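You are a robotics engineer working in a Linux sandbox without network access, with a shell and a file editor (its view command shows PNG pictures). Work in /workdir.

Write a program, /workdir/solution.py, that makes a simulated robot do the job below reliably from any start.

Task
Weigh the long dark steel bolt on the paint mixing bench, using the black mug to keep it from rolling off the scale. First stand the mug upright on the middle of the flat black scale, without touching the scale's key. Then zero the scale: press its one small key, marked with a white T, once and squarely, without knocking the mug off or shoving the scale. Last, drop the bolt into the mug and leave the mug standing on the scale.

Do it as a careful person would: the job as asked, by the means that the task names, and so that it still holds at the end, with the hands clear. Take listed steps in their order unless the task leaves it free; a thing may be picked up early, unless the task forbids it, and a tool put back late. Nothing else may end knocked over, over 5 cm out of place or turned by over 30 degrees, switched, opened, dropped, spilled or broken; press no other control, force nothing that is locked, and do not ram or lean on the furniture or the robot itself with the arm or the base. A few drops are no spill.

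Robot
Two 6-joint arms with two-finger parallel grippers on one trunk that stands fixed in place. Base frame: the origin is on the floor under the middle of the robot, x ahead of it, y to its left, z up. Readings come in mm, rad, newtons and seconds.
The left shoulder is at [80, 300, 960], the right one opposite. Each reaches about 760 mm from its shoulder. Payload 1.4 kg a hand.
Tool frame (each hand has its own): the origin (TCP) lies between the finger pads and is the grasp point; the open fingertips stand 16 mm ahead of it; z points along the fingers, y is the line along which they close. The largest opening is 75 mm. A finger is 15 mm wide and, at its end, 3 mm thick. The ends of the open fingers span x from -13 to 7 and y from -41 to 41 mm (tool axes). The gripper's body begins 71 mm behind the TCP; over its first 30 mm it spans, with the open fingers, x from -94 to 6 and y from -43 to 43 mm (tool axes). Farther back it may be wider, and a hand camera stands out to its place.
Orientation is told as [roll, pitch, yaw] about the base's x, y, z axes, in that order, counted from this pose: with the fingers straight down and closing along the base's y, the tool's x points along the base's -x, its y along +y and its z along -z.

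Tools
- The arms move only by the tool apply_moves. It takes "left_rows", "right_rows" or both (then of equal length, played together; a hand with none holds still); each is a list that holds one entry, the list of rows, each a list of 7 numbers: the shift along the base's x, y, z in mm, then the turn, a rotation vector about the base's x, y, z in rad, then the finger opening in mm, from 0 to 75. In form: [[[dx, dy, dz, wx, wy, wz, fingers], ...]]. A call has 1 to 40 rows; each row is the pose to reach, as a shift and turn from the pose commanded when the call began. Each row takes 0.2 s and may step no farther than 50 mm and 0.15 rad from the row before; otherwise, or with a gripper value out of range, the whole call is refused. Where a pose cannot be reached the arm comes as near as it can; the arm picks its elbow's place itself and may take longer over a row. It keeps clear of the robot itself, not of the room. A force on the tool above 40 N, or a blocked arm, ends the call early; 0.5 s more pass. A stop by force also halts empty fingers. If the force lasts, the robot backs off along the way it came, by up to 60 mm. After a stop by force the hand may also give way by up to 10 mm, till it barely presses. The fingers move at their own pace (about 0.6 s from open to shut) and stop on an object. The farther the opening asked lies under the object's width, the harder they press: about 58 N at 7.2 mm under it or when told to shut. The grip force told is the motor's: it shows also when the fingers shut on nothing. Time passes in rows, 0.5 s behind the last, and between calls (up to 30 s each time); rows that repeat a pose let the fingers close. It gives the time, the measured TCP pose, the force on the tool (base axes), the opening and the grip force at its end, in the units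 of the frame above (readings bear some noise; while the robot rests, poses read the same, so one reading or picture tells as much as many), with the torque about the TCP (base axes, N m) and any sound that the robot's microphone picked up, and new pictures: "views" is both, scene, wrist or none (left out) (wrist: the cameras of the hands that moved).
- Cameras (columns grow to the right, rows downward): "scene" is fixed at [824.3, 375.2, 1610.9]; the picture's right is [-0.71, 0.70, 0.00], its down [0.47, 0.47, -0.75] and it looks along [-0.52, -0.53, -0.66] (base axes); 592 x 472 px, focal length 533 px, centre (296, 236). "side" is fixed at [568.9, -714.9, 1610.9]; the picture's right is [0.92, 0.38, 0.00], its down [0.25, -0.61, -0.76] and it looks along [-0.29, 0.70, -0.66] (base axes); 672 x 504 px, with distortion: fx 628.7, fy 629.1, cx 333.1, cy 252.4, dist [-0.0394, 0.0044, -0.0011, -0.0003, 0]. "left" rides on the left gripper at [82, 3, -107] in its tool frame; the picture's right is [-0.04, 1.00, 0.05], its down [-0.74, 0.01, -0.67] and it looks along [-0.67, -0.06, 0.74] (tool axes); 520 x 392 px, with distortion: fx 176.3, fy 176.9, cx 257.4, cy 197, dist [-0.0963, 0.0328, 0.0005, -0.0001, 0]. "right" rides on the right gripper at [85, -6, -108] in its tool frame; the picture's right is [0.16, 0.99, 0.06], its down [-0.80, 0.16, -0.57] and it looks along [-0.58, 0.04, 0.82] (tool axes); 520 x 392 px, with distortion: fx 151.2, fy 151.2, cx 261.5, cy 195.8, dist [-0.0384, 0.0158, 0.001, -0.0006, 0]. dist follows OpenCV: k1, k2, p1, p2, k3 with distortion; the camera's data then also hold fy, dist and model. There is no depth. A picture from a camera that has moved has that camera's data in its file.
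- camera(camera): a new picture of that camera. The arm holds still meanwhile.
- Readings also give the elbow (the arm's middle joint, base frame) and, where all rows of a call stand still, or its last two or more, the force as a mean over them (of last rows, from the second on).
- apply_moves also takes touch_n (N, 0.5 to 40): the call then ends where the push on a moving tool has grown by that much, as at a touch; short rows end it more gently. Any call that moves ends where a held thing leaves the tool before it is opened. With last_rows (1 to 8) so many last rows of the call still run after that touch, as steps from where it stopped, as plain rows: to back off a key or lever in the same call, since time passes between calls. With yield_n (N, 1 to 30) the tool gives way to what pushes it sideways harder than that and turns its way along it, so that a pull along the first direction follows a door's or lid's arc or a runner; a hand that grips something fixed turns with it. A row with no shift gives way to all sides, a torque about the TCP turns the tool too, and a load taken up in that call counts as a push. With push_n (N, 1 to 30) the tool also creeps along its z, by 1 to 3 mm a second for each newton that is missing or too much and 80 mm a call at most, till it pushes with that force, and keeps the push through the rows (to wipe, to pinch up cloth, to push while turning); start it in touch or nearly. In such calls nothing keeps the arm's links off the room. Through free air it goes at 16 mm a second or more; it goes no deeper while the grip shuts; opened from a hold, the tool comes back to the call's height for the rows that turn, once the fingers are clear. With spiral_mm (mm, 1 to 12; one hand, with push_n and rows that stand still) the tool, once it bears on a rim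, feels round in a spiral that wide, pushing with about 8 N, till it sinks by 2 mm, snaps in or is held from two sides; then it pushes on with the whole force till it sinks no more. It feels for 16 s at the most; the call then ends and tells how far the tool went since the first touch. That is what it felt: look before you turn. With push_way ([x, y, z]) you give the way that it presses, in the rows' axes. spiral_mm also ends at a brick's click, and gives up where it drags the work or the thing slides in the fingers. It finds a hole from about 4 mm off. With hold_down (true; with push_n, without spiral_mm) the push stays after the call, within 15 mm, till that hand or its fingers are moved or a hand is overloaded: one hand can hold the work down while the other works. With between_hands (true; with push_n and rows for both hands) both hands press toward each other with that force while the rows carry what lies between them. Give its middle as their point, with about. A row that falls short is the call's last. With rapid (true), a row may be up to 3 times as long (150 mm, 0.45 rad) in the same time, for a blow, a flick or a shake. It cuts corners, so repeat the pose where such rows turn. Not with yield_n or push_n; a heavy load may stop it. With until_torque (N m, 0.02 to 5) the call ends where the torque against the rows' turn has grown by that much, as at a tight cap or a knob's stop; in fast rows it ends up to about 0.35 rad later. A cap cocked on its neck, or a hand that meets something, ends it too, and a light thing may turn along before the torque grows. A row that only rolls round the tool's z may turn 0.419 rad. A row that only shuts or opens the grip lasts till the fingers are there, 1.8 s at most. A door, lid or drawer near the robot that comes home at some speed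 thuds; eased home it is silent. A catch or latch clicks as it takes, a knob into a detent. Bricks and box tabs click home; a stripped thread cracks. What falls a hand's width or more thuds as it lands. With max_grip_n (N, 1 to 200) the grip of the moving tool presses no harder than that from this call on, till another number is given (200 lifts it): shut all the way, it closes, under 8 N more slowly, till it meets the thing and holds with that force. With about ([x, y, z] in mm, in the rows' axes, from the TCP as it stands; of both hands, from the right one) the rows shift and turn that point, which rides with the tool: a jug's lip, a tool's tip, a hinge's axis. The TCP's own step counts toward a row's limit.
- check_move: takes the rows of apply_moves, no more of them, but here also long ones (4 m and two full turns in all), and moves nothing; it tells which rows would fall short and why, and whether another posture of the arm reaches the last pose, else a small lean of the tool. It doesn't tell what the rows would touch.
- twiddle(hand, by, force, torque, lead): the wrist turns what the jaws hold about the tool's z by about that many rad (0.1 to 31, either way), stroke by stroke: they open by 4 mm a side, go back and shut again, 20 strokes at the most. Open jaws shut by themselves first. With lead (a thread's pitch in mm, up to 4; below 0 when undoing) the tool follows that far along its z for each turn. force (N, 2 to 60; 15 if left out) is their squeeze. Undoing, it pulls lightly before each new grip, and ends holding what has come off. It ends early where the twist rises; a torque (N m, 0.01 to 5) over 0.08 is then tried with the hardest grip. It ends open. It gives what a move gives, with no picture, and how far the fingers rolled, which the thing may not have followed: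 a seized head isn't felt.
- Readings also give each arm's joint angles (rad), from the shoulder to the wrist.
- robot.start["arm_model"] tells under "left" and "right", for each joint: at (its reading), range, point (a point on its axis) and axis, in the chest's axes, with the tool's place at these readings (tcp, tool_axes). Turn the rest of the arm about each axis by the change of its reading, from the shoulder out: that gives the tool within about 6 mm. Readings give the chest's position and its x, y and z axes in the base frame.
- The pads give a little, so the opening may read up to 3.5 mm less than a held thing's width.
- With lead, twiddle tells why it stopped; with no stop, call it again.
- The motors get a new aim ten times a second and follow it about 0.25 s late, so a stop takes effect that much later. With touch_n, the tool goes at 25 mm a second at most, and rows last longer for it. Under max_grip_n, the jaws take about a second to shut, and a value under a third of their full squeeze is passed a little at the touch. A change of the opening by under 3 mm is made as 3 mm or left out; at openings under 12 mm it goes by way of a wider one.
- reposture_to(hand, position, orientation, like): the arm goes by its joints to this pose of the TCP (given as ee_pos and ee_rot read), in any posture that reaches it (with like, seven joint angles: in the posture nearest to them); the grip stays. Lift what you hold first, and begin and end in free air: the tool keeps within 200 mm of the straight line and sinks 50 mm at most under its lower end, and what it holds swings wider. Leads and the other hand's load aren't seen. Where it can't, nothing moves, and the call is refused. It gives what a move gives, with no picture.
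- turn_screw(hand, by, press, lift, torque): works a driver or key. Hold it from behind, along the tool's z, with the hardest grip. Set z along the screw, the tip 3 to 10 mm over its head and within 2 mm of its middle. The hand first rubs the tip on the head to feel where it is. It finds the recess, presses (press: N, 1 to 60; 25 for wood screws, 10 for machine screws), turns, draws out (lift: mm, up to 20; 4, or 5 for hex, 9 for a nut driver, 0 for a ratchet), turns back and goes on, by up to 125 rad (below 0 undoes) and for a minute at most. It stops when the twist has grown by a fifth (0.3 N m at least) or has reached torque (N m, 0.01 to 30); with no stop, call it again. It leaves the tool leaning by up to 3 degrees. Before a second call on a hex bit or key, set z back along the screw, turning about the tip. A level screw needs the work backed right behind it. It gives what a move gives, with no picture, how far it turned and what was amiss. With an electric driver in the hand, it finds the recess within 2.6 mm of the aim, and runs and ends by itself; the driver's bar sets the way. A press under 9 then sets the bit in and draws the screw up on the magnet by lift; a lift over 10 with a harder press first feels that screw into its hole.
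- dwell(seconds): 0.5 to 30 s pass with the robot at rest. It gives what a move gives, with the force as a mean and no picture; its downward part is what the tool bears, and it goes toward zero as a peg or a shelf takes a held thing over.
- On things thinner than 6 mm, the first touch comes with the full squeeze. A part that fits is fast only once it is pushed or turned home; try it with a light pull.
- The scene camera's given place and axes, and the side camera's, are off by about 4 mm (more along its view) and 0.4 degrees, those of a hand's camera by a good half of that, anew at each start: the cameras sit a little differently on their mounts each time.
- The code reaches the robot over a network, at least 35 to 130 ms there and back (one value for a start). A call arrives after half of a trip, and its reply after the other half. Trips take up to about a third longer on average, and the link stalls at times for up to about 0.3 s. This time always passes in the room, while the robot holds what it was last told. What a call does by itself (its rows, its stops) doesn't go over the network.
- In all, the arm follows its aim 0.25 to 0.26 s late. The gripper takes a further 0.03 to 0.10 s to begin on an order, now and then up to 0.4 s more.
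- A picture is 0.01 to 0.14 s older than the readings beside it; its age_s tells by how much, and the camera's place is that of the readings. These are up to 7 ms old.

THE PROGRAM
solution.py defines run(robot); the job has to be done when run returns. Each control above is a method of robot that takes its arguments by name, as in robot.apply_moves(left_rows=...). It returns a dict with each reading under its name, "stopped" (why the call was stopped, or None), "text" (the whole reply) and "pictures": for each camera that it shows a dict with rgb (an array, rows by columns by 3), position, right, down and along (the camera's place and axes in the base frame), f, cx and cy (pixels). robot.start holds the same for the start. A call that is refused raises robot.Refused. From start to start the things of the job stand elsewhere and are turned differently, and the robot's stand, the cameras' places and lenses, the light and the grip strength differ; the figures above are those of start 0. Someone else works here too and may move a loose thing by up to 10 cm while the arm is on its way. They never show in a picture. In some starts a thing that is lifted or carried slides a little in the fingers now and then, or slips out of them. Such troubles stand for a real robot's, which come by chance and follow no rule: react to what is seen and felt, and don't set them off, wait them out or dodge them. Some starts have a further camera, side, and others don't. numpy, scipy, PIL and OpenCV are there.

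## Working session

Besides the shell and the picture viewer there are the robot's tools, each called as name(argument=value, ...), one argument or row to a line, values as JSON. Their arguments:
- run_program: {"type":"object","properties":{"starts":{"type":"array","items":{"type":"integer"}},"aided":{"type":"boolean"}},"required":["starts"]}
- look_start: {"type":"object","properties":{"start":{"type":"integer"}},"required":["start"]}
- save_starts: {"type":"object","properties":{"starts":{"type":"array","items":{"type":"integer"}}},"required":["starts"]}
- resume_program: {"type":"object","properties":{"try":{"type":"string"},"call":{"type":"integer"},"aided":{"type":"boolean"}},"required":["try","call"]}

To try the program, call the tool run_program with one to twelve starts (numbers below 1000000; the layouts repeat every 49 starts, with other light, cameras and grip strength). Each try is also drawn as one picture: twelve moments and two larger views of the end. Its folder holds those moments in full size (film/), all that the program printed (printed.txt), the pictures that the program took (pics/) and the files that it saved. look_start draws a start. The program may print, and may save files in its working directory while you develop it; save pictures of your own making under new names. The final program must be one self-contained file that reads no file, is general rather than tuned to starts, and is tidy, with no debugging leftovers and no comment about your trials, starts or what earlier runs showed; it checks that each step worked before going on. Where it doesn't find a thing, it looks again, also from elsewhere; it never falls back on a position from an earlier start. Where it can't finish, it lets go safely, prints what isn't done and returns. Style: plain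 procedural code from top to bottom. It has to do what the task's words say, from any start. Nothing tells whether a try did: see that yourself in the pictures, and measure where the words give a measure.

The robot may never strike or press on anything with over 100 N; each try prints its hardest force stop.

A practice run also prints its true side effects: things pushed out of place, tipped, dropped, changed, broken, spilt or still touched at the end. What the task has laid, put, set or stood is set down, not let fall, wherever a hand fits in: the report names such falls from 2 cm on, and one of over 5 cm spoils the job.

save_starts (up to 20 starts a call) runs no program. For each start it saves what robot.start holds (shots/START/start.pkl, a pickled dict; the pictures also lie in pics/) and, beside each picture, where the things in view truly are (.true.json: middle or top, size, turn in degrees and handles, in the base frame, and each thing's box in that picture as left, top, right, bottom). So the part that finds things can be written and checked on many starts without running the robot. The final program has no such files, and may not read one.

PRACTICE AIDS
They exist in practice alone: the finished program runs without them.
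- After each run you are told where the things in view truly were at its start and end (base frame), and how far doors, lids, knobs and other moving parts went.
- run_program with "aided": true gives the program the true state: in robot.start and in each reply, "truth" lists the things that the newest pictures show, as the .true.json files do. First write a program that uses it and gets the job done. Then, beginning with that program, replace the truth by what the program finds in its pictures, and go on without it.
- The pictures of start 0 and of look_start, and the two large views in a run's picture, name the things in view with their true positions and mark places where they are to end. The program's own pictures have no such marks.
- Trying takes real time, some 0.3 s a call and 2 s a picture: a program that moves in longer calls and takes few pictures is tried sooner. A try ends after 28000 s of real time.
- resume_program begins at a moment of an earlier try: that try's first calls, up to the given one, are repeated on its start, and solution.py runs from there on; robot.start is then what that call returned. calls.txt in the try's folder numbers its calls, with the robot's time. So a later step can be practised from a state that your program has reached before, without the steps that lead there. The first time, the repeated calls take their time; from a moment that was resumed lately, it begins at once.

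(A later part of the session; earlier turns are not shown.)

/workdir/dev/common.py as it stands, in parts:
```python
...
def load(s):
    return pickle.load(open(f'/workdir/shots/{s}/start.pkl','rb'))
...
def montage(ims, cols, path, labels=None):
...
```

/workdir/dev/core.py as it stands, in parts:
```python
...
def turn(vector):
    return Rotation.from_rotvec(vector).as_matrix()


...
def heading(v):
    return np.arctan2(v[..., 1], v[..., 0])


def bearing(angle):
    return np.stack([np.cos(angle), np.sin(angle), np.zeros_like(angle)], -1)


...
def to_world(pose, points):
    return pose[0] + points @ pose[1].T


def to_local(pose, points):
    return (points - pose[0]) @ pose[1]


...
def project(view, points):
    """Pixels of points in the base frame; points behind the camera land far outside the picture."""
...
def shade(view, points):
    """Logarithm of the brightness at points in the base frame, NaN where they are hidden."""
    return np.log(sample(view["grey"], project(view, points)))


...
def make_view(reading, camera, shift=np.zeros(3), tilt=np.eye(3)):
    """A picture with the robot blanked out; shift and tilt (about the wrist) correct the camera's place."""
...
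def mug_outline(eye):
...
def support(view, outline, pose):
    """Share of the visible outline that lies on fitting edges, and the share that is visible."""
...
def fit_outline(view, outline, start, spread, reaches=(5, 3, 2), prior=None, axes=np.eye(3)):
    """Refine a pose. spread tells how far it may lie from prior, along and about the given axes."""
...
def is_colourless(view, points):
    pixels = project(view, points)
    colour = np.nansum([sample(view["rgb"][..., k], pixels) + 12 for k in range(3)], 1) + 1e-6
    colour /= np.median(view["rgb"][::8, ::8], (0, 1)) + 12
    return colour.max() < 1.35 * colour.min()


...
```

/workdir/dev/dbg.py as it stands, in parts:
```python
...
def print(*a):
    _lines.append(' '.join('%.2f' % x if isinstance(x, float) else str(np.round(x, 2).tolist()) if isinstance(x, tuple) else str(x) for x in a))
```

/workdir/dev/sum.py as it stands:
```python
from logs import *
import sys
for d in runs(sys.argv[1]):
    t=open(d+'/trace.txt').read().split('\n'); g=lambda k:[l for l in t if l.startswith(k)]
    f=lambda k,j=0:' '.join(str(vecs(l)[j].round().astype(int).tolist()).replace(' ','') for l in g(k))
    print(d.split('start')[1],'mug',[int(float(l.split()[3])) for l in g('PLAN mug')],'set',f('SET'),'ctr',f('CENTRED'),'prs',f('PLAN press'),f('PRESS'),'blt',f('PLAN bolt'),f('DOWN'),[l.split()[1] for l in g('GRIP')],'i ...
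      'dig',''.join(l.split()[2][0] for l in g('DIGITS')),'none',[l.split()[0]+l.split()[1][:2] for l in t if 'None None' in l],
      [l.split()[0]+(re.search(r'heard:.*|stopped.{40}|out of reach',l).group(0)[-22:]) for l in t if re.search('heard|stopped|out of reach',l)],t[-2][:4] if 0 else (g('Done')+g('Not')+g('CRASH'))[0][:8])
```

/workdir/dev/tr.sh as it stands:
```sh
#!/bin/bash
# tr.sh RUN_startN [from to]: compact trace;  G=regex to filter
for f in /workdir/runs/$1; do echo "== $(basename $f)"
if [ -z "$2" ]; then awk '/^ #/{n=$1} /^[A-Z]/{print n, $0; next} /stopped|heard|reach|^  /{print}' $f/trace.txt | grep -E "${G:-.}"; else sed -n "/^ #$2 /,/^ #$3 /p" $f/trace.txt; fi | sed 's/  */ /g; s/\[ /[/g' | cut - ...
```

run_program(
  starts=[499,506,517,521,526,527,492,497,520,509,500,496],
)

```text
start 499: the program ran to its end; ended at 245 s after 170 calls; force stops 0; side effects: none; picture: runs/017_start499/film.png
truly, at the start (base frame, mm): mug middle [680.0, -261.0, 924.0], turned 77.0 degrees; kitchen scale pan top [600.0, 73.0, 895.0], turned -83.0 degrees; kitchen scale tare button middle [504.0, 6.0, 896.0], slid to -0.0 (shut 0.0, open 2.0); twelve mm long bolt middle [447.0, 308.0, 885.0], turned 71.0 degrees; spray gun cup middle [441.0, 458.0, 934.0], turned -96.0 degrees; mixing bench right drawer middle [610.0, -312.0, 737.0], slid to 0.0 (shut 0.0, open 336.0); stirring stick middle [567.0, -495.0, 881.0], turned -71.0 degrees; mixing bench middle drawer middle [538.0, 307.0, 737.0], slid to 0.0 (shut 0.0, open 336.0); spray gun cup middle [579.0, 473.0, 934.0], turned -97.0 degrees; engine enamel tin middle [433.0, 603.0, 926.0], turned -97.0 degrees; kitchen scale middle [583.0, 70.0, 886.0], turned -83.0 degrees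; gun washer start button middle [632.0, 519.0, 947.0], slid to -0.0 (shut 0.0, open 4.0); mixing cup middle [801.0, -246.0, 932.0], turned -83.0 degrees
truly, at the end (base frame, mm): mug middle [603.0, 93.0, 942.0], turned 81.0 degrees; kitchen scale tare button middle [504.0, 6.0, 896.0], slid to -0.0 (shut 0.0, open 2.0); twelve mm long bolt middle [600.0, 75.0, 910.0], turned 27.0 degrees; spray gun cup middle [441.0, 458.0, 934.0], turned -96.0 degrees; engine enamel tin middle [433.0, 603.0, 926.0], turned -97.0 degrees; engine enamel tin middle [405.0, 746.0, 926.0], turned -75.0 degrees; spray gun cup middle [579.0, 473.0, 934.0], turned -97.0 degrees; stirring stick middle [567.0, -495.0, 881.0], turned -71.0 degrees; gun washer start button middle [632.0, 519.0, 947.0], slid to -0.0 (shut 0.0, open 4.0); gun washer air valve middle [584.0, 693.0, 937.0], turned to -0.0 degrees (shut 0.0, open 90.0)
truly, parts that move: kitchen scale tare button slides from 0 (shut) to 2 (open) mm: -0 at the start, -0 to 1.2 on the way, -0 at the end; mixing bench right drawer slides from 0 (shut) to 336 (open) mm: 0 at the start, 0 to 0 on the way, 0 at the end; mixing bench middle drawer slides from 0 (shut) to 336 (open) mm: 0 at the start, 0 to 0 on the way, 0 at the end; gun washer start button slides from 0 (shut) to 4 (open) mm: -0 at the start, -0 to -0 on the way, -0 at the end; gun washer air valve turns from 0 (shut) to 90 (open) degrees: -0 at the start, -0 to -0 on the way, -0 at the end; gun washer lid turns from 0 (shut) to 88 (open) degrees: -0 at the start, -0 to -0 on the way, -0 at the end

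start 506: the program ran to its end; ended at 203 s after 137 calls; force stops 0; side effects: none; picture: runs/017_start506/film.png
truly, at the start (base frame, mm): mug middle [430.0, -146.0, 937.0], turned -138.0 degrees; kitchen scale pan top [504.0, 120.0, 907.0], turned -88.0 degrees; kitchen scale tare button middle [402.0, 61.0, 908.0], slid to -0.0 (shut 0.0, open 2.0); twelve mm long bolt middle [455.0, 359.0, 898.0], turned 143.0 degrees; spray gun cup middle [373.0, 515.0, 947.0], turned -100.0 degrees; stirring stick middle [468.0, -465.0, 893.0], turned -76.0 degrees; mixing bench right drawer middle [525.0, -286.0, 750.0], slid to 0.0 (shut 0.0, open 336.0); engine enamel tin middle [378.0, 660.0, 938.0], turned -101.0 degrees; spray gun cup middle [513.0, 520.0, 947.0], turned -101.0 degrees; engine enamel tin middle [361.0, 807.0, 938.0], turned -80.0 degrees; mixing cup middle [678.0, -214.0, 945.0], turned -88.0 degrees; gun washer start button middle [612.0, 541.0, 959.0], slid to -0.0 (shut 0.0, open 4.0); mixing bench middle drawer middle [501.0, 337.0, 750.0], slid to 0.0 (shut 0.0, open 336.0); mixing cup middle [706.0, -413.0, 945.0], turned -88.0 degrees; gun washer air valve middle [578.0, 717.0, 949.0], turned to -0.0 degrees (shut 0.0, open 90.0); kitchen scale middle [486.0, 119.0, 898.0], turned -88.0 degrees
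truly, at the end (base frame, mm): mug middle [498.0, 104.0, 955.0], turned -98.0 degrees; kitchen scale tare button middle [402.0, 61.0, 908.0], slid to -0.0 (shut 0.0, open 2.0); twelve mm long bolt middle [499.0, 120.0, 923.0], turned 79.0 degrees; spray gun cup middle [373.0, 515.0, 947.0], turned -100.0 degrees; engine enamel tin middle [378.0, 660.0, 938.0], turned -101.0 degrees; stirring stick middle [468.0, -465.0, 893.0], turned -76.0 degrees; spray gun cup middle [513.0, 520.0, 947.0], turned -101.0 degrees; gun washer start button middle [612.0, 541.0, 959.0], slid to -0.0 (shut 0.0, open 4.0); engine enamel tin middle [361.0, 807.0, 938.0], turned -80.0 degrees; gun washer air valve middle [578.0, 717.0, 949.0], turned to -0.0 degrees (shut 0.0, open 90.0); mixing bench middle drawer middle [501.0, 337.0, 750.0], slid to 0.0 (shut 0.0, open 336.0); kitchen scale middle [486.0, 119.0, 898.0], turned -88.0 degrees
truly, parts that move: kitchen scale tare button slides from 0 (shut) to 2 (open) mm: -0 at the start, -0 to 2 on the way, -0 at the end; mixing bench right drawer slides from 0 (shut) to 336 (open) mm: 0 at the start, 0 to 0 on the way, 0 at the end; gun washer start button slides from 0 (shut) to 4 (open) mm: -0 at the start, -0 to -0 on the way, -0 at the end; mixing bench middle drawer slides from 0 (shut) to 336 (open) mm: 0 at the start, 0 to 0 on the way, 0 at the end; gun washer air valve turns from 0 (shut) to 90 (open) degrees: -0 at the start, -0 to -0 on the way, -0 at the end; gun washer lid turns from 0 (shut) to 88 (open) degrees: -0 at the start, -0 to -0 on the way, -0 at the end

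start 517: the program ran to its end; ended at 233 s after 181 calls; force stops 0; side effects: none; picture: runs/017_start517/film.png
truly, at the start (base frame, mm): mug middle [549.0, -429.0, 921.0], turned -107.0 degrees; kitchen scale pan top [523.0, -171.0, 892.0], turned -95.0 degrees; kitchen scale tare button middle [414.0, -216.0, 893.0], slid to -0.0 (shut 0.0, open 2.0); twelve mm long bolt middle [531.0, -16.0, 882.0], turned 86.0 degrees; spray gun cup middle [447.0, 238.0, 931.0], turned -108.0 degrees; engine enamel tin middle [470.0, 381.0, 923.0], turned -109.0 degrees; stirring stick middle [446.0, -590.0, 878.0], turned -28.0 degrees; engine enamel tin middle [473.0, 527.0, 923.0], turned -87.0 degrees; spray gun cup middle [586.0, 224.0, 931.0], turned -109.0 degrees; mixing bench middle drawer middle [567.0, 227.0, 734.0], slid to 0.0 (shut 0.0, open 336.0); mixing bench right drawer middle [508.0, -393.0, 734.0], slid to 0.0 (shut 0.0, open 336.0); gun washer start button middle [704.0, 415.0, 944.0], slid to -0.0 (shut 0.0, open 4.0); mixing cup middle [613.0, -541.0, 929.0], turned -147.0 degrees; underseal tin middle [492.0, 677.0, 923.0], turned -109.0 degrees
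truly, at the end (base frame, mm): mug middle [525.0, -183.0, 939.0], turned -69.0 degrees; kitchen scale pan top [523.0, -171.0, 892.0], turned -95.0 degrees; kitchen scale tare button middle [414.0, -216.0, 893.0], slid to -0.0 (shut 0.0, open 2.0); twelve mm long bolt middle [518.0, -167.0, 910.0], turned 98.0 degrees; engine enamel tin middle [473.0, 527.0, 923.0], turned -87.0 degrees; engine enamel tin middle [470.0, 381.0, 923.0], turned -109.0 degrees; stirring stick middle [446.0, -590.0, 878.0], turned -28.0 degrees; spray gun cup middle [447.0, 238.0, 931.0], turned -108.0 degrees; underseal tin middle [492.0, 677.0, 923.0], turned -109.0 degrees; mixing cup middle [613.0, -541.0, 929.0], turned -147.0 degrees; mixing bench right drawer middle [508.0, -393.0, 734.0], slid to 0.0 (shut 0.0, open 336.0); spray gun cup middle [586.0, 224.0, 931.0], turned -109.0 degrees; kitchen scale middle [505.0, -170.0, 883.0], turned -95.0 degrees
truly, parts that move: kitchen scale tare button slides from 0 (shut) to 2 (open) mm: -0 at the start, -0 to 2 on the way, -0 at the end; mixing bench middle drawer slides from 0 (shut) to 336 (open) mm: 0 at the start, 0 to 0 on the way, 0 at the end; mixing bench right drawer slides from 0 (shut) to 336 (open) mm: 0 at the start, 0 to 0 on the way, 0 at the end; gun washer start button slides from 0 (shut) to 4 (open) mm: -0 at the start, -0 to -0 on the way, -0 at the end

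start 521: the program ran to its end; ended at 247 s after 166 calls; force stops 0; side effects: none; picture: runs/017_start521/film.png
truly, at the start (base frame, mm): mug middle [546.0, -350.0, 926.0], turned 34.0 degrees; kitchen scale pan top [504.0, -167.0, 897.0], turned -95.0 degrees; kitchen scale tare button middle [396.0, -213.0, 898.0], slid to -0.0 (shut 0.0, open 2.0); twelve mm long bolt middle [421.0, -27.0, 887.0], turned -148.0 degrees; spray gun cup middle [420.0, 266.0, 936.0], turned -70.0 degrees; engine enamel tin middle [480.0, 376.0, 928.0], turned -107.0 degrees; spray gun cup middle [508.0, 204.0, 936.0], turned -147.0 degrees; stirring stick middle [426.0, -563.0, 883.0], turned -135.0 degrees; engine enamel tin middle [446.0, 532.0, 928.0], turned -87.0 degrees; mixing bench right drawer middle [452.0, -359.0, 739.0], slid to 42.4 (shut 0.0, open 336.0); mixing bench middle drawer middle [546.0, 259.0, 739.0], slid to 0.0 (shut 0.0, open 336.0); indicator lens middle [373.0, -260.0, 714.0], turned -107.0 degrees; gun washer start button middle [680.0, 449.0, 949.0], slid to -0.0 (shut 0.0, open 4.0); kitchen scale middle [486.0, -165.0, 888.0], turned -95.0 degrees; underseal tin middle [462.0, 683.0, 928.0], turned -109.0 degrees; mixing cup middle [667.0, -456.0, 934.0], turned -75.0 degrees
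truly, at the end (base frame, mm): mug middle [511.0, -152.0, 944.0], turned 48.0 degrees; kitchen scale pan top [504.0, -167.0, 897.0], turned -95.0 degrees; kitchen scale tare button middle [396.0, -213.0, 898.0], slid to -0.0 (shut 0.0, open 2.0); twelve mm long bolt middle [508.0, -162.0, 933.0], turned -120.0 degrees; engine enamel tin middle [446.0, 532.0, 928.0], turned -87.0 degrees; stirring stick middle [426.0, -563.0, 883.0], turned -135.0 degrees; engine enamel tin middle [480.0, 376.0, 928.0], turned -107.0 degrees; spray gun cup middle [420.0, 266.0, 936.0], turned -70.0 degrees; underseal tin middle [462.0, 683.0, 928.0], turned -109.0 degrees; mixing bench right drawer middle [452.0, -359.0, 739.0], slid to 42.4 (shut 0.0, open 336.0); spray gun cup middle [508.0, 204.0, 936.0], turned -147.0 degrees; kitchen scale middle [486.0, -165.0, 888.0], turned -95.0 degrees; indicator lens middle [373.0, -260.0, 714.0], turned -107.0 degrees; mixing cup middle [667.0, -456.0, 934.0], turned -75.0 degrees; mixing cup middle [624.0, -689.0, 934.0], turned -144.0 degrees; gun washer start button middle [680.0, 449.0, 949.0], slid to -0.0 (shut 0.0, open 4.0)
truly, parts that move: kitchen scale tare button slides from 0 (shut) to 2 (open) mm: -0 at the start, -0 to 2 on the way, -0 at the end; mixing bench right drawer slides from 0 (shut) to 336 (open) mm: 42.4 at the start, 42.4 to 42.4 on the way, 42.4 at the end; mixing bench middle drawer slides from 0 (shut) to 336 (open) mm: 0 at the start, 0 to 0 on the way, 0 at the end; gun washer start button slides from 0 (shut) to 4 (open) mm: -0 at the start, -0 to -0 on the way, -0 at the end

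start 526: the program ran to its end; ended at 205 s after 142 calls; force stops 0; side effects: none; picture: runs/017_start526/film.png
truly, at the start (base frame, mm): mug middle [527.0, -388.0, 920.0], turned -26.0 degrees; kitchen scale pan top [514.0, -196.0, 890.0], turned -96.0 degrees; kitchen scale tare button middle [405.0, -239.0, 892.0], slid to -0.0 (shut 0.0, open 2.0); twelve mm long bolt middle [494.0, -17.0, 881.0], turned -122.0 degrees; spray gun cup middle [445.0, 215.0, 930.0], turned -109.0 degrees; engine enamel tin middle [471.0, 358.0, 921.0], turned -110.0 degrees; stirring stick middle [391.0, -555.0, 876.0], turned -80.0 degrees; engine enamel tin middle [476.0, 505.0, 921.0], turned -88.0 degrees; mixing bench middle drawer middle [531.0, 169.0, 733.0], slid to 30.3 (shut 0.0, open 336.0); spray gun cup middle [606.0, 143.0, 930.0], turned -77.0 degrees; mixing bench right drawer middle [491.0, -454.0, 733.0], slid to 0.0 (shut 0.0, open 336.0); gun washer start button middle [701.0, 351.0, 942.0], slid to -0.0 (shut 0.0, open 4.0); underseal tin middle [497.0, 654.0, 921.0], turned -110.0 degrees; mixing cup middle [596.0, -498.0, 928.0], turned -59.0 degrees
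truly, at the end (base frame, mm): mug middle [530.0, -190.0, 938.0], turned -1.0 degrees; kitchen scale pan top [514.0, -196.0, 890.0], turned -96.0 degrees; kitchen scale tare button middle [405.0, -239.0, 892.0], slid to -0.0 (shut 0.0, open 2.0); twelve mm long bolt middle [513.0, -191.0, 913.0], turned -75.0 degrees; stirring stick middle [391.0, -555.0, 876.0], turned -80.0 degrees; engine enamel tin middle [476.0, 505.0, 921.0], turned -88.0 degrees; engine enamel tin middle [471.0, 358.0, 921.0], turned -110.0 degrees; spray gun cup middle [445.0, 215.0, 930.0], turned -109.0 degrees; mixing cup middle [596.0, -498.0, 928.0], turned -59.0 degrees; mixing bench right drawer middle [491.0, -454.0, 733.0], slid to 0.0 (shut 0.0, open 336.0); kitchen scale middle [496.0, -194.0, 881.0], turned -96.0 degrees; gun washer air valve middle [693.0, 530.0, 932.0], turned to -0.0 degrees (shut 0.0, open 90.0)
truly, parts that move: kitchen scale tare button slides from 0 (shut) to 2 (open) mm: -0 at the start, -0 to 2 on the way, -0 at the end; mixing bench middle drawer slides from 0 (shut) to 336 (open) mm: 30.3 at the start, 30.3 to 30.3 on the way, 30.3 at the end; mixing bench right drawer slides from 0 (shut) to 336 (open) mm: 0 at the start, 0 to 0 on the way, 0 at the end; gun washer start button slides from 0 (shut) to 4 (open) mm: -0 at the start, -0 to -0 on the way, -0 at the end; gun washer air valve turns from 0 (shut) to 90 (open) degrees: -0 at the start, -0 to -0 on the way, -0 at the end

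start 527: the program ran to its end; ended at 113 s after 53 calls; force stops 0; side effects: none; picture: runs/017_start527/film.png
truly, at the start (base frame, mm): mug middle [535.0, -272.0, 920.0], turned -137.0 degrees; kitchen scale pan top [641.0, 9.0, 890.0], turned -87.0 degrees; kitchen scale tare button middle [540.0, -52.0, 891.0], slid to -0.0 (shut 0.0, open 2.0); twelve mm long bolt middle [679.0, 203.0, 881.0], turned 78.0 degrees; spray gun cup middle [506.0, 403.0, 930.0], turned -99.0 degrees; stirring stick middle [606.0, -449.0, 876.0], turned -75.0 degrees; spray gun cup middle [646.0, 409.0, 930.0], turned -100.0 degrees; engine enamel tin middle [508.0, 549.0, 921.0], turned -101.0 degrees; mixing bench middle drawer middle [630.0, 354.0, 733.0], slid to 0.0 (shut 0.0, open 336.0); mixing bench right drawer middle [661.0, -269.0, 733.0], slid to 0.0 (shut 0.0, open 336.0); kitchen scale middle [623.0, 8.0, 881.0], turned -87.0 degrees; engine enamel tin middle [490.0, 694.0, 921.0], turned -79.0 degrees; gun washer start button middle [738.0, 559.0, 942.0], slid to -0.0 (shut 0.0, open 4.0)
truly, at the end (base frame, mm): mug middle [535.0, -272.0, 920.0], turned -137.0 degrees; kitchen scale pan top [641.0, 9.0, 890.0], turned -87.0 degrees; kitchen scale tare button middle [540.0, -52.0, 891.0], slid to -0.0 (shut 0.0, open 2.0); twelve mm long bolt middle [679.0, 203.0, 881.0], turned 78.0 degrees; spray gun cup middle [506.0, 403.0, 930.0], turned -99.0 degrees; engine enamel tin middle [508.0, 549.0, 921.0], turned -101.0 degrees; stirring stick middle [606.0, -449.0, 876.0], turned -75.0 degrees; spray gun cup middle [646.0, 409.0, 930.0], turned -100.0 degrees
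truly, parts that move: kitchen scale tare button slides from 0 (shut) to 2 (open) mm: -0 at the start, -0 to -0 on the way, -0 at the end; mixing bench middle drawer slides from 0 (shut) to 336 (open) mm: 0 at the start, 0 to 0 on the way, 0 at the end; mixing bench right drawer slides from 0 (shut) to 336 (open) mm: 0 at the start, 0 to 0 on the way, 0 at the end; gun washer start button slides from 0 (shut) to 4 (open) mm: -0 at the start, -0 to -0 on the way, -0 at the end
Not done: stand the mug on the scale; zero the scale; drop the bolt into the mug; see that the mug still stands on the scale. Reason: the mug could not be carried to the scale's middle.

start 492: the program ran to its end; ended at 205 s after 145 calls; force stops 0; side effects: none; picture: runs/017_start492/film.png
truly, at the start (base frame, mm): mug middle [542.0, -272.0, 933.0], turned -147.0 degrees; kitchen scale pan top [578.0, -58.0, 904.0], turned -95.0 degrees; kitchen scale tare button middle [469.0, -103.0, 905.0], slid to -0.0 (shut 0.0, open 2.0); twelve mm long bolt middle [504.0, 260.0, 894.0], turned 64.0 degrees; spray gun cup middle [501.0, 352.0, 943.0], turned -108.0 degrees; stirring stick middle [477.0, -511.0, 890.0], turned -83.0 degrees; mixing bench right drawer middle [557.0, -341.0, 746.0], slid to 0.0 (shut 0.0, open 336.0); engine enamel tin middle [524.0, 496.0, 935.0], turned -109.0 degrees; spray gun cup middle [640.0, 338.0, 943.0], turned -109.0 degrees; mixing bench middle drawer middle [616.0, 279.0, 746.0], slid to 0.0 (shut 0.0, open 336.0); kitchen scale middle [560.0, -56.0, 895.0], turned -95.0 degrees; mixing cup middle [659.0, -427.0, 941.0], turned -118.0 degrees; engine enamel tin middle [527.0, 642.0, 935.0], turned -87.0 degrees
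truly, at the end (base frame, mm): mug middle [567.0, -71.0, 951.0], turned -118.0 degrees; kitchen scale tare button middle [469.0, -103.0, 905.0], slid to -0.0 (shut 0.0, open 2.0); twelve mm long bolt middle [575.0, -55.0, 919.0], turned 55.0 degrees; stirring stick middle [477.0, -511.0, 890.0], turned -83.0 degrees; spray gun cup middle [501.0, 352.0, 943.0], turned -108.0 degrees; engine enamel tin middle [524.0, 496.0, 935.0], turned -109.0 degrees; engine enamel tin middle [527.0, 642.0, 935.0], turned -87.0 degrees; mixing cup middle [659.0, -427.0, 941.0], turned -118.0 degrees; spray gun cup middle [640.0, 338.0, 943.0], turned -109.0 degrees
truly, parts that move: kitchen scale tare button slides from 0 (shut) to 2 (open) mm: -0 at the start, -0 to 2 on the way, -0 at the end; mixing bench right drawer slides from 0 (shut) to 336 (open) mm: 0 at the start, 0 to 0 on the way, 0 at the end; mixing bench middle drawer slides from 0 (shut) to 336 (open) mm: 0 at the start, 0 to 0 on the way, 0 at the end; gun washer start button slides from 0 (shut) to 4 (open) mm: -0 at the start, -0 to -0 on the way, -0 at the end; gun washer air valve turns from 0 (shut) to 90 (open) degrees: -0 at the start, -0 to -0 on the way, -0 at the end

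start 497: the program ran to its end; ended at 246 s after 163 calls; force stops 0; side effects: none; picture: runs/017_start497/film.png
truly, at the start (base frame, mm): mug middle [499.0, -374.0, 920.0], turned -86.0 degrees; kitchen scale pan top [531.0, -75.0, 891.0], turned -91.0 degrees; kitchen scale tare button middle [427.0, -129.0, 892.0], slid to -0.0 (shut 0.0, open 2.0); twelve mm long bolt middle [521.0, 166.0, 881.0], turned 12.0 degrees; stirring stick middle [468.0, -583.0, 877.0], turned -79.0 degrees; engine enamel tin middle [431.0, 472.0, 922.0], turned -104.0 degrees; spray gun cup middle [420.0, 327.0, 930.0], turned -103.0 degrees; engine enamel tin middle [422.0, 618.0, 922.0], turned -83.0 degrees; underseal tin middle [427.0, 769.0, 922.0], turned -104.0 degrees; spray gun cup middle [560.0, 325.0, 930.0], turned -104.0 degrees; mixing bench right drawer middle [534.0, -407.0, 733.0], slid to 0.0 (shut 0.0, open 336.0); gun washer air valve middle [634.0, 593.0, 933.0], turned to -0.0 degrees (shut 0.0, open 90.0); gun washer start button middle [660.0, 415.0, 943.0], slid to -0.0 (shut 0.0, open 4.0)
truly, at the end (base frame, mm): mug middle [548.0, -76.0, 938.0], turned -39.0 degrees; kitchen scale pan top [531.0, -75.0, 891.0], turned -91.0 degrees; kitchen scale tare button middle [427.0, -129.0, 892.0], slid to -0.0 (shut 0.0, open 2.0); twelve mm long bolt middle [530.0, -53.0, 930.0], turned -88.0 degrees; engine enamel tin middle [431.0, 472.0, 922.0], turned -104.0 degrees; engine enamel tin middle [422.0, 618.0, 922.0], turned -83.0 degrees; spray gun cup middle [420.0, 327.0, 930.0], turned -103.0 degrees; stirring stick middle [468.0, -583.0, 877.0], turned -79.0 degrees; underseal tin middle [427.0, 769.0, 922.0], turned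 -104.0 degrees; spray gun cup middle [560.0, 325.0, 930.0], turned -104.0 degrees; gun washer air valve middle [634.0, 593.0, 933.0], turned to -0.0 degrees (shut 0.0, open 90.0); mixing bench right drawer middle [534.0, -407.0, 733.0], slid to 0.0 (shut 0.0, open 336.0); gun washer start button middle [660.0, 415.0, 943.0], slid to -0.0 (shut 0.0, open 4.0)
truly, parts that move: kitchen scale tare button slides from 0 (shut) to 2 (open) mm: -0 at the start, -0 to 2 on the way, -0 at the end; mixing bench right drawer slides from 0 (shut) to 336 (open) mm: 0 at the start, 0 to 0 on the way, 0 at the end; gun washer air valve turns from 0 (shut) to 90 (open) degrees: -0 at the start, -0 to -0 on the way, -0 at the end; gun washer start button slides from 0 (shut) to 4 (open) mm: -0 at the start, -0 to -0 on the way, -0 at the end; mixing bench middle drawer slides from 0 (shut) to 336 (open) mm: 0 at the start, 0 to 0 on the way, 0 at the end; gun washer lid turns from 0 (shut) to 88 (open) degrees: -0 at the start, -0 to -0 on the way, -0 at the end

start 520: the program ran to its end; ended at 210 s after 142 calls; force stops 0; side effects: none; picture: runs/017_start520/film.png
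truly, at the start (base frame, mm): mug middle [624.0, -123.0, 928.0], turned 26.0 degrees; kitchen scale pan top [574.0, 64.0, 898.0], turned -86.0 degrees; kitchen scale tare button middle [475.0, 2.0, 899.0], slid to -0.0 (shut 0.0, open 2.0); twelve mm long bolt middle [502.0, 221.0, 888.0], turned 25.0 degrees; indicator lens middle [394.0, -242.0, 715.0], turned -98.0 degrees; mixing bench right drawer middle [488.0, -327.0, 740.0], slid to 64.4 (shut 0.0, open 336.0); mixing bench middle drawer middle [506.0, 300.0, 740.0], slid to 0.0 (shut 0.0, open 336.0); stirring stick middle [517.0, -463.0, 884.0], turned -63.0 degrees; spray gun cup middle [452.0, 475.0, 938.0], turned -93.0 degrees; kitchen scale middle [556.0, 63.0, 889.0], turned -86.0 degrees; trim clip middle [426.0, -53.0, 712.0], turned -99.0 degrees; spray gun cup middle [571.0, 435.0, 938.0], turned -122.0 degrees; engine enamel tin middle [494.0, 588.0, 929.0], turned -128.0 degrees; gun washer start button middle [609.0, 508.0, 950.0], slid to -0.0 (shut 0.0, open 4.0); mixing cup middle [731.0, -256.0, 935.0], turned -111.0 degrees
truly, at the end (base frame, mm): mug middle [583.0, 84.0, 946.0], turned 50.0 degrees; kitchen scale pan top [574.0, 64.0, 898.0], turned -86.0 degrees; kitchen scale tare button middle [475.0, 2.0, 899.0], slid to -0.0 (shut 0.0, open 2.0); twelve mm long bolt middle [583.0, 71.0, 937.0], turned -118.0 degrees; spray gun cup middle [452.0, 475.0, 938.0], turned -93.0 degrees; engine enamel tin middle [494.0, 588.0, 929.0], turned -128.0 degrees; stirring stick middle [517.0, -463.0, 884.0], turned -63.0 degrees; spray gun cup middle [571.0, 435.0, 938.0], turned -122.0 degrees; engine enamel tin middle [408.0, 746.0, 929.0], turned -78.0 degrees; gun washer start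 button middle [609.0, 508.0, 950.0], slid to -0.0 (shut 0.0, open 4.0); gun washer air valve middle [568.0, 683.0, 940.0], turned to -0.0 degrees (shut 0.0, open 90.0); mixing bench right drawer middle [488.0, -327.0, 740.0], slid to 64.4 (shut 0.0, open 336.0); indicator lens middle [394.0, -242.0, 715.0], turned -98.0 degrees
truly, parts that move: kitchen scale tare button slides from 0 (shut) to 2 (open) mm: -0 at the start, -0 to 2 on the way, -0 at the end; mixing bench right drawer slides from 0 (shut) to 336 (open) mm: 64.4 at the start, 64.4 to 64.4 on the way, 64.4 at the end; mixing bench middle drawer slides from 0 (shut) to 336 (open) mm: 0 at the start, 0 to 0 on the way, 0 at the end; gun washer start button slides from 0 (shut) to 4 (open) mm: -0 at the start, -0 to -0 on the way, -0 at the end; gun washer air valve turns from 0 (shut) to 90 (open) degrees: -0 at the start, -0 to -0 on the way, -0 at the end; gun washer lid turns from 0 (shut) to 88 (open) degrees: -0 at the start, -0 to -0 on the way, -0 at the end

start 509: the program ran to its end; ended at 214 s after 136 calls; force stops 0; side effects: none; picture: runs/017_start509/film.png
truly, at the start (base frame, mm): mug middle [546.0, -238.0, 937.0], turned 65.0 degrees; kitchen scale pan top [525.0, 39.0, 908.0], turned -87.0 degrees; kitchen scale tare button middle [424.0, -22.0, 909.0], slid to -0.0 (shut 0.0, open 2.0); twelve mm long bolt middle [414.0, 248.0, 898.0], turned 16.0 degrees; spray gun cup middle [390.0, 432.0, 947.0], turned -99.0 degrees; stirring stick middle [491.0, -424.0, 894.0], turned -75.0 degrees; grommet middle [423.0, 339.0, 719.0], turned -114.0 degrees; mixing bench middle drawer middle [455.0, 375.0, 750.0], slid to 59.1 (shut 0.0, open 336.0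); mixing bench right drawer middle [546.0, -244.0, 750.0], slid to 0.0 (shut 0.0, open 336.0); dull hub cap middle [366.0, 483.0, 726.0], turned -83.0 degrees; kitchen scale middle [507.0, 38.0, 899.0], turned -87.0 degrees; spray gun cup middle [530.0, 439.0, 947.0], turned -100.0 degrees; engine enamel tin middle [392.0, 578.0, 939.0], turned -101.0 degrees; mixing cup middle [666.0, -332.0, 945.0], turned -145.0 degrees; dull hub cap middle [358.0, 616.0, 726.0], turned -83.0 degrees
truly, at the end (base frame, mm): mug middle [526.0, 55.0, 955.0], turned 86.0 degrees; kitchen scale tare button middle [424.0, -22.0, 909.0], slid to -0.0 (shut 0.0, open 2.0); twelve mm long bolt middle [524.0, 31.0, 937.0], turned -104.0 degrees; spray gun cup middle [390.0, 432.0, 947.0], turned -99.0 degrees; engine enamel tin middle [392.0, 578.0, 939.0], turned -101.0 degrees; stirring stick middle [491.0, -424.0, 894.0], turned -75.0 degrees; spray gun cup middle [530.0, 439.0, 947.0], turned -100.0 degrees; engine enamel tin middle [374.0, 724.0, 939.0], turned -79.0 degrees; mixing bench middle drawer middle [455.0, 375.0, 750.0], slid to 59.1 (shut 0.0, open 336.0); gun washer start button middle [622.0, 584.0, 960.0], slid to -0.0 (shut 0.0, open 4.0)
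truly, parts that move: kitchen scale tare button slides from 0 (shut) to 2 (open) mm: -0 at the start, -0 to 2 on the way, -0 at the end; mixing bench middle drawer slides from 0 (shut) to 336 (open) mm: 59.1 at the start, 59.1 to 59.1 on the way, 59.1 at the end; mixing bench right drawer slides from 0 (shut) to 336 (open) mm: 0 at the start, 0 to 0 on the way, 0 at the end; gun washer start button slides from 0 (shut) to 4 (open) mm: -0 at the start, -0 to -0 on the way, -0 at the end

start 500: the program ran to its end; ended at 187 s after 140 calls; force stops 0; side effects: none; picture: runs/017_start500/film.png
truly, at the start (base frame, mm): mug middle [555.0, -174.0, 935.0], turned 13.0 degrees; kitchen scale pan top [517.0, 12.0, 905.0], turned -93.0 degrees; kitchen scale tare button middle [410.0, -38.0, 906.0], slid to -0.0 (shut 0.0, open 2.0); twelve mm long bolt middle [586.0, 229.0, 896.0], turned 50.0 degrees; spray gun cup middle [423.0, 417.0, 945.0], turned -105.0 degrees; stirring stick middle [435.0, -451.0, 891.0], turned -81.0 degrees; spray gun cup middle [563.0, 410.0, 945.0], turned -106.0 degrees; engine enamel tin middle [441.0, 561.0, 936.0], turned -107.0 degrees; mixing bench middle drawer middle [508.0, 347.0, 748.0], slid to 33.3 (shut 0.0, open 336.0); kitchen scale middle [499.0, 13.0, 896.0], turned -93.0 degrees; mixing bench right drawer middle [508.0, -278.0, 748.0], slid to 0.0 (shut 0.0, open 336.0); engine enamel tin middle [438.0, 708.0, 936.0], turned -85.0 degrees; gun washer start button middle [670.0, 538.0, 957.0], slid to -0.0 (shut 0.0, open 4.0)
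truly, at the end (base frame, mm): mug middle [523.0, 24.0, 953.0], turned 48.0 degrees; kitchen scale tare button middle [410.0, -38.0, 906.0], slid to -0.0 (shut 0.0, open 2.0); twelve mm long bolt middle [510.0, 12.0, 923.0], turned 78.0 degrees; spray gun cup middle [423.0, 417.0, 945.0], turned -105.0 degrees; engine enamel tin middle [441.0, 561.0, 936.0], turned -107.0 degrees; stirring stick middle [435.0, -451.0, 891.0], turned -81.0 degrees; spray gun cup middle [563.0, 410.0, 945.0], turned -106.0 degrees; engine enamel tin middle [438.0, 708.0, 936.0], turned -85.0 degrees; mixing bench middle drawer middle [508.0, 347.0, 748.0], slid to 33.3 (shut 0.0, open 336.0); gun washer start button middle [670.0, 538.0, 957.0], slid to -0.0 (shut 0.0, open 4.0); mixing cup middle [670.0, -537.0, 942.0], turned -93.0 degrees
truly, parts that move: kitchen scale tare button slides from 0 (shut) to 2 (open) mm: -0 at the start, -0 to 1.8 on the way, -0 at the end; mixing bench middle drawer slides from 0 (shut) to 336 (open) mm: 33.3 at the start, 33.3 to 33.3 on the way, 33.3 at the end; mixing bench right drawer slides from 0 (shut) to 336 (open) mm: 0 at the start, 0 to 0 on the way, 0 at the end; gun washer start button slides from 0 (shut) to 4 (open) mm: -0 at the start, -0 to -0 on the way, -0 at the end; gun washer air valve turns from 0 (shut) to 90 (open) degrees: -0 at the start, -0 to -0 on the way, -0 at the end; gun washer lid turns from 0 (shut) to 88 (open) degrees: -0 at the start, -0 to -0 on the way, -0 at the end

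start 496: the program ran to its end; ended at 198 s after 139 calls; force stops 0; side effects: none; picture: runs/017_start496/film.png
truly, at the start (base frame, mm): mug middle [569.0, -340.0, 927.0], turned 92.0 degrees; kitchen scale pan top [525.0, -67.0, 897.0], turned -86.0 degrees; kitchen scale tare button middle [426.0, -129.0, 898.0], slid to -0.0 (shut 0.0, open 2.0); twelve mm long bolt middle [523.0, 173.0, 888.0], turned -27.0 degrees; engine enamel tin middle [380.0, 470.0, 928.0], turned -99.0 degrees; engine enamel tin middle [358.0, 615.0, 928.0], turned -78.0 degrees; spray gun cup middle [381.0, 325.0, 937.0], turned -98.0 degrees; mixing bench right drawer middle [552.0, -339.0, 740.0], slid to 0.0 (shut 0.0, open 336.0); stirring stick middle [545.0, -486.0, 883.0], turned -40.0 degrees; kitchen scale middle [507.0, -68.0, 888.0], turned -86.0 degrees; spray gun cup middle [520.0, 334.0, 937.0], turned -99.0 degrees; underseal tin middle [351.0, 766.0, 928.0], turned -100.0 degrees; dull hub cap middle [341.0, 517.0, 715.0], turned -82.0 degrees; dull hub cap middle [352.0, 383.0, 715.0], turned -82.0 degrees; gun washer start button middle [608.0, 491.0, 949.0], slid to -0.0 (shut 0.0, open 4.0); gun washer air valve middle [567.0, 666.0, 939.0], turned to -0.0 degrees (shut 0.0, open 90.0)
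truly, at the end (base frame, mm): mug middle [517.0, -53.0, 945.0], turned 120.0 degrees; kitchen scale pan top [525.0, -67.0, 897.0], turned -86.0 degrees; kitchen scale tare button middle [426.0, -129.0, 898.0], slid to -0.0 (shut 0.0, open 2.0); twelve mm long bolt middle [526.0, -69.0, 914.0], turned -122.0 degrees; engine enamel tin middle [380.0, 470.0, 928.0], turned -99.0 degrees; engine enamel tin middle [358.0, 615.0, 928.0], turned -78.0 degrees; spray gun cup middle [381.0, 325.0, 937.0], turned -98.0 degrees; underseal tin middle [351.0, 766.0, 928.0], turned -100.0 degrees; spray gun cup middle [520.0, 334.0, 937.0], turned -99.0 degrees; stirring stick middle [545.0, -486.0, 883.0], turned -40.0 degrees; dull hub cap middle [341.0, 517.0, 715.0], turned -82.0 degrees; gun washer start button middle [608.0, 491.0, 949.0], slid to -0.0 (shut 0.0, open 4.0); dull hub cap middle [352.0, 383.0, 715.0], turned -82.0 degrees; gun washer air valve middle [567.0, 666.0, 939.0], turned to -0.0 degrees (shut 0.0, open 90.0); mixing bench middle drawer middle [443.0, 278.0, 740.0], slid to 62.4 (shut 0.0, open 336.0)
truly, parts that move: kitchen scale tare button slides from 0 (shut) to 2 (open) mm: -0 at the start, -0 to 2 on the way, -0 at the end; mixing bench right drawer slides from 0 (shut) to 336 (open) mm: 0 at the start, 0 to 0 on the way, 0 at the end; gun washer start button slides from 0 (shut) to 4 (open) mm: -0 at the start, -0 to -0 on the way, -0 at the end; gun washer air valve turns from 0 (shut) to 90 (open) degrees: -0 at the start, -0 to -0 on the way, -0 at the end; mixing bench middle drawer slides from 0 (shut) to 336 (open) mm: 62.4 at the start, 62.4 to 62.4 on the way, 62.4 at the end; gun washer lid turns from 0 (shut) to 88 (open) degrees: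 -0 at the start, -0 to -0 on the way, -0 at the end
```

```bash
cd /workdir/dev && W=170 ./tr.sh '017_start527' | head -24; python sum.py '017*' | cut -c1-330
```

```text
== 017_start527
#5 SCALE NEW [624.3 1.7 898. ] 3.97
#11 SCALE scene [-0. 0. -0.] [0. 0. 0.1] [0.88, 1.0] [0.88, 1.0]
#11 CAL left [1.8 -1.6 7.9] [0.2 2.1 -5.2]
#15 SCALE scene [-0. 0.1 -0. ] [0. 0. 0.1] [0.88, 1.0] [0.88, 1.0]
#15 CAL right [-12.9 -15.3 18.7] [-1.2 -3. -1.9]
#16 MUG scene [549.5 -266.6 975. ] [0. 0.] [0.94]
#18 MUG right [551.8 -271.2 978.4] [0.2 0.6] [0.87, 0.88]
#18 PLAN mug 65.44 62.00 1 3.35 37.66 handle -140.00
#20 MUG right None None [-0.01, -0.01, -0.08, -0.08]
#22 MUG right [551.7 -273.2 978.6] [0.4 0.7] [0.88, 0.87]
#22 PLAN mug 65.44 62.00 1 3.12 37.66 handle -140.00
#24 MUG right None None [-0.01, -0.01, -0.08, -0.08]
#26 MUG right [551.7 -273.6 978.5] [0.2 0.7] [0.86, 0.86]
#26 PLAN mug 65.44 62.00 1 3.08 37.66 handle -135.00
#28 MUG right None None [-0.01, -0.01, -0.08, -0.08]
#30 MUG right [551.5 -273.2 978.8] [0.6 0.7] [0.85, 0.84]
#30 PLAN mug 65.44 62.00 1 3.12 37.66 handle -135.00
#32 MUG right None None [-0.01, -0.01, -0.08, -0.08]
#34 MUG right [551.9 -273.3 978.7] [0.2 0.5] [0.86, 0.87]
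#34 PLAN mug 65.44 62.00 1 3.10 37.66 handle -135.00
#36 MUG right None None [-0.01, -0.01, -0.08, -0.08]
#38 MUG right [551.6 -273.2 978.6] [0.1 0.6] [0.86, 0.86]
#38 PLAN mug 65.44 62.00 1 3.12 37.66 handle -135.00
492 mug [48] set [2,2,3] ctr [0,2,5] [0,2,4] [2,1,4] prs [87,-12,-3] [110,-6,0] [0,-1,0] blt [0,15,20,4] [1,0,-2] ['8.60'] in [-1,1,0] dig N12 none ['SCALEsc'] ['#76heard:click'] Done: th
496 mug [32] set [0,0,3] ctr [4,0,2] [6,-2,3] prs [-45,0,0] [0,0,1] blt [180,25,-5,-16] [0,0,-2] ['9.00'] in [0,0,1] dig 12 none ['SCALEsc', 'SCALEri'] ['#68heard:click'] Done: th
497 mug [30] set [1,1,2] ctr [9,11,2] [6,9,6] prs [-36,0,0] [1,0,2] blt [180,10,-5,-16] [180,5,-15,-12] [0,0,-9] ['8.70'] in [0,0,0] dig 12 none ['SCALEsc', 'SCALEri', 'SCALEri'] ['#71heard:click'] Done: th
499 mug [62] set [3,3,6] ctr [-2,2,6] [8,4,3] prs [35,0,-30] [-1,0,3] blt [0,15,0,4] [0,15,0,4] [0,0,2] [0,0,3] ['9.20', '8.60'] in [2,0,2] dig 112 none ['SCALEri'] ['#56out of reach', '#70heard:click', '#109nd): the held thing le'] Done: th
500 mug [40] set [-1,2,7] ctr [-5,0,5] [-2,-3,6] prs [-42,6,0] [0,0,3] blt [0,30,5,8] [1,-1,1] ['8.70'] in [0,0,0] dig 12 none ['SCALEsc', 'SCALEsc', 'SCALEsc'] ['#58out of reach', '#73heard:click'] Done: th
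506 mug [52] set [1,2,6] ctr [1,0,5] [1,2,4] prs [-85,0,-6] [0,0,0] blt [0,10,0,0] [1,0,-1] ['9.10'] in [0,0,1] dig 12 none [] ['#69heard:click'] Done: th
509 mug [42] set [2,1,3] ctr [3,-1,5] [5,-3,4] prs [-31,6,0] [0,1,3] blt [180,-5,0,-16] [0,0,4] ['9.00'] in [0,1,-1] dig 12 none ['SCALEsc', 'SCALEri', 'BOLTsc', 'BOLTsc'] ['#65heard:click'] Done: th
517 mug [30, 26] set [0,0,3] [-1,0,5] ctr [-9,-22,0] [-1,4,0] [1,4,2] prs [-49,0,0] [0,0,5] blt [0,35,5,8] [0,-1,6] ['8.50'] in [1,0,0] dig 12 none ['SCALEsc', 'SCALEsc', 'SCALEsc', 'SCALEsc', 'SCALEsc', 'SCALEri', 'SCALEri', 'BOLTsc', 'BOLTsc'] ['#61out of reach', '#113heard:click'] Done: th
520 mug [52] set [3,2,4] ctr [4,8,3] [4,7,4] prs [36,0,-24] [1,0,3] blt [180,-15,10,-16] [1,1,7] ['8.60'] in [0,0,1] dig 12 none ['SCALEri'] ['#70heard:click'] Done: th
521 mug [26] set [0,1,3] ctr [0,2,3] [1,2,3] prs [-47,0,0] [-1,0,6] blt [180,15,5,-16] [180,-5,-15,-16] [3,2,7] [-5,-1,10] ['8.50', '8.80'] in [-1,0,1] dig 112 none [] ['#65heard:click', '#107and): the held thing l'] Done: th
526 mug [26] set [0,0,3] ctr [2,6,1] [4,7,1] prs [-48,0,0] [1,0,1] blt [180,20,10,-16] [0,0,6] ['8.90'] in [0,0,0] dig 12 none ['SCALEsc', 'SCALEsc', 'MUGsc', 'SCALEsc', 'SCALEsc', 'SCALEsc', 'SCALEri'] ['#76heard:click'] Done: th
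527 mug [62, 62, 62, 62, 62, 62, 62, 62, 62] set  ctr  prs   blt   [] in  dig  none ['MUGri', 'MUGri', 'MUGri', 'MUGri', 'MUGri', 'MUGri', 'MUGri', 'MUGri', 'MUGri'] [] Not done
```

```bash
cd /workdir/dev && cat > t_527.py <<'E'
from logs import *
d='/workdir/runs/017_start527'
L=pickle.load(open(d+'/log.pkl','rb')); cur={}; rd=[]
for n,kw,o in L: cur={**cur,**o}; rd.append(cur)
cal=(np.array([-12.9,-15.3,18.7]),c.turn(np.radians([-1.2,-3,-1.9])))
mug=(np.array([551.8,-271.2,978.4]),c.turn(-140*c.DEG*c.Z))
ims=[]
for i in (18,20):
    v=c.make_view(rd[i],'right',*cal)
    im=v['rgb'].copy(); m=np.isnan(v['grey']); im[m]=im[m]*[1,.8,.8]+[30,0,0]
    im=cv2.resize(255*(im/255)**.8,None,fx=1.5,fy=1.5).clip(0,255).astype(np.uint8)
    rows=c.mug_outline(c.to_local(mug,v['eye']))
    for q in c.project(v,c.to_world(mug,rows[:,:3])): cv2.circle(im,tuple(np.round(q*1.5).astype(int)),1,(0,255,0),-1)
    ims.append(im)
    for r in ((20,12,7,4,2),(7,4,2)):
        p=c.fit_outline(v,c.mug_outline,mug,(8,8,6,.015,.015,1e-4),r)
        toward=c.heading(c.to_local(p,v['eye'])); front=c.bearing(toward+np.linspace(-.9,.9,11))
        rim=c.shade(v,c.to_world(p,37*front)); body=c.to_world(p,39*front-22*c.Z)
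        print(p[0],c.support(v,c.mug_outline,p),c.is_colourless(v,body),rim-c.shade(v,body))
montage(ims,2,'/workdir/view/a.png')
E
python t_527.py
```

```text
[ 551.64 -271.36  978.44] (np.float64(0.8892988929889297), np.float64(0.9818840579710145)) True [0.5  0.52 0.62 0.76 0.81 0.75 0.71 0.7  0.29 0.29 0.43]
[ 551.68 -271.36  978.41] (np.float64(0.8892988929889297), np.float64(0.9818840579710145)) True [0.49 0.52 0.62 0.76 0.81 0.75 0.71 0.7  0.29 0.29 0.43]
[ 557.57 -274.19  980.62] (np.float64(0.9242424242424241), np.float64(0.6376811594202898)) True [nan nan nan nan nan nan nan nan nan nan nan]
[ 554.8  -272.18  980.81] (np.float64(0.49242424242424254), np.float64(0.6376811594202898)) True [nan nan nan nan nan nan nan nan nan nan nan]
```

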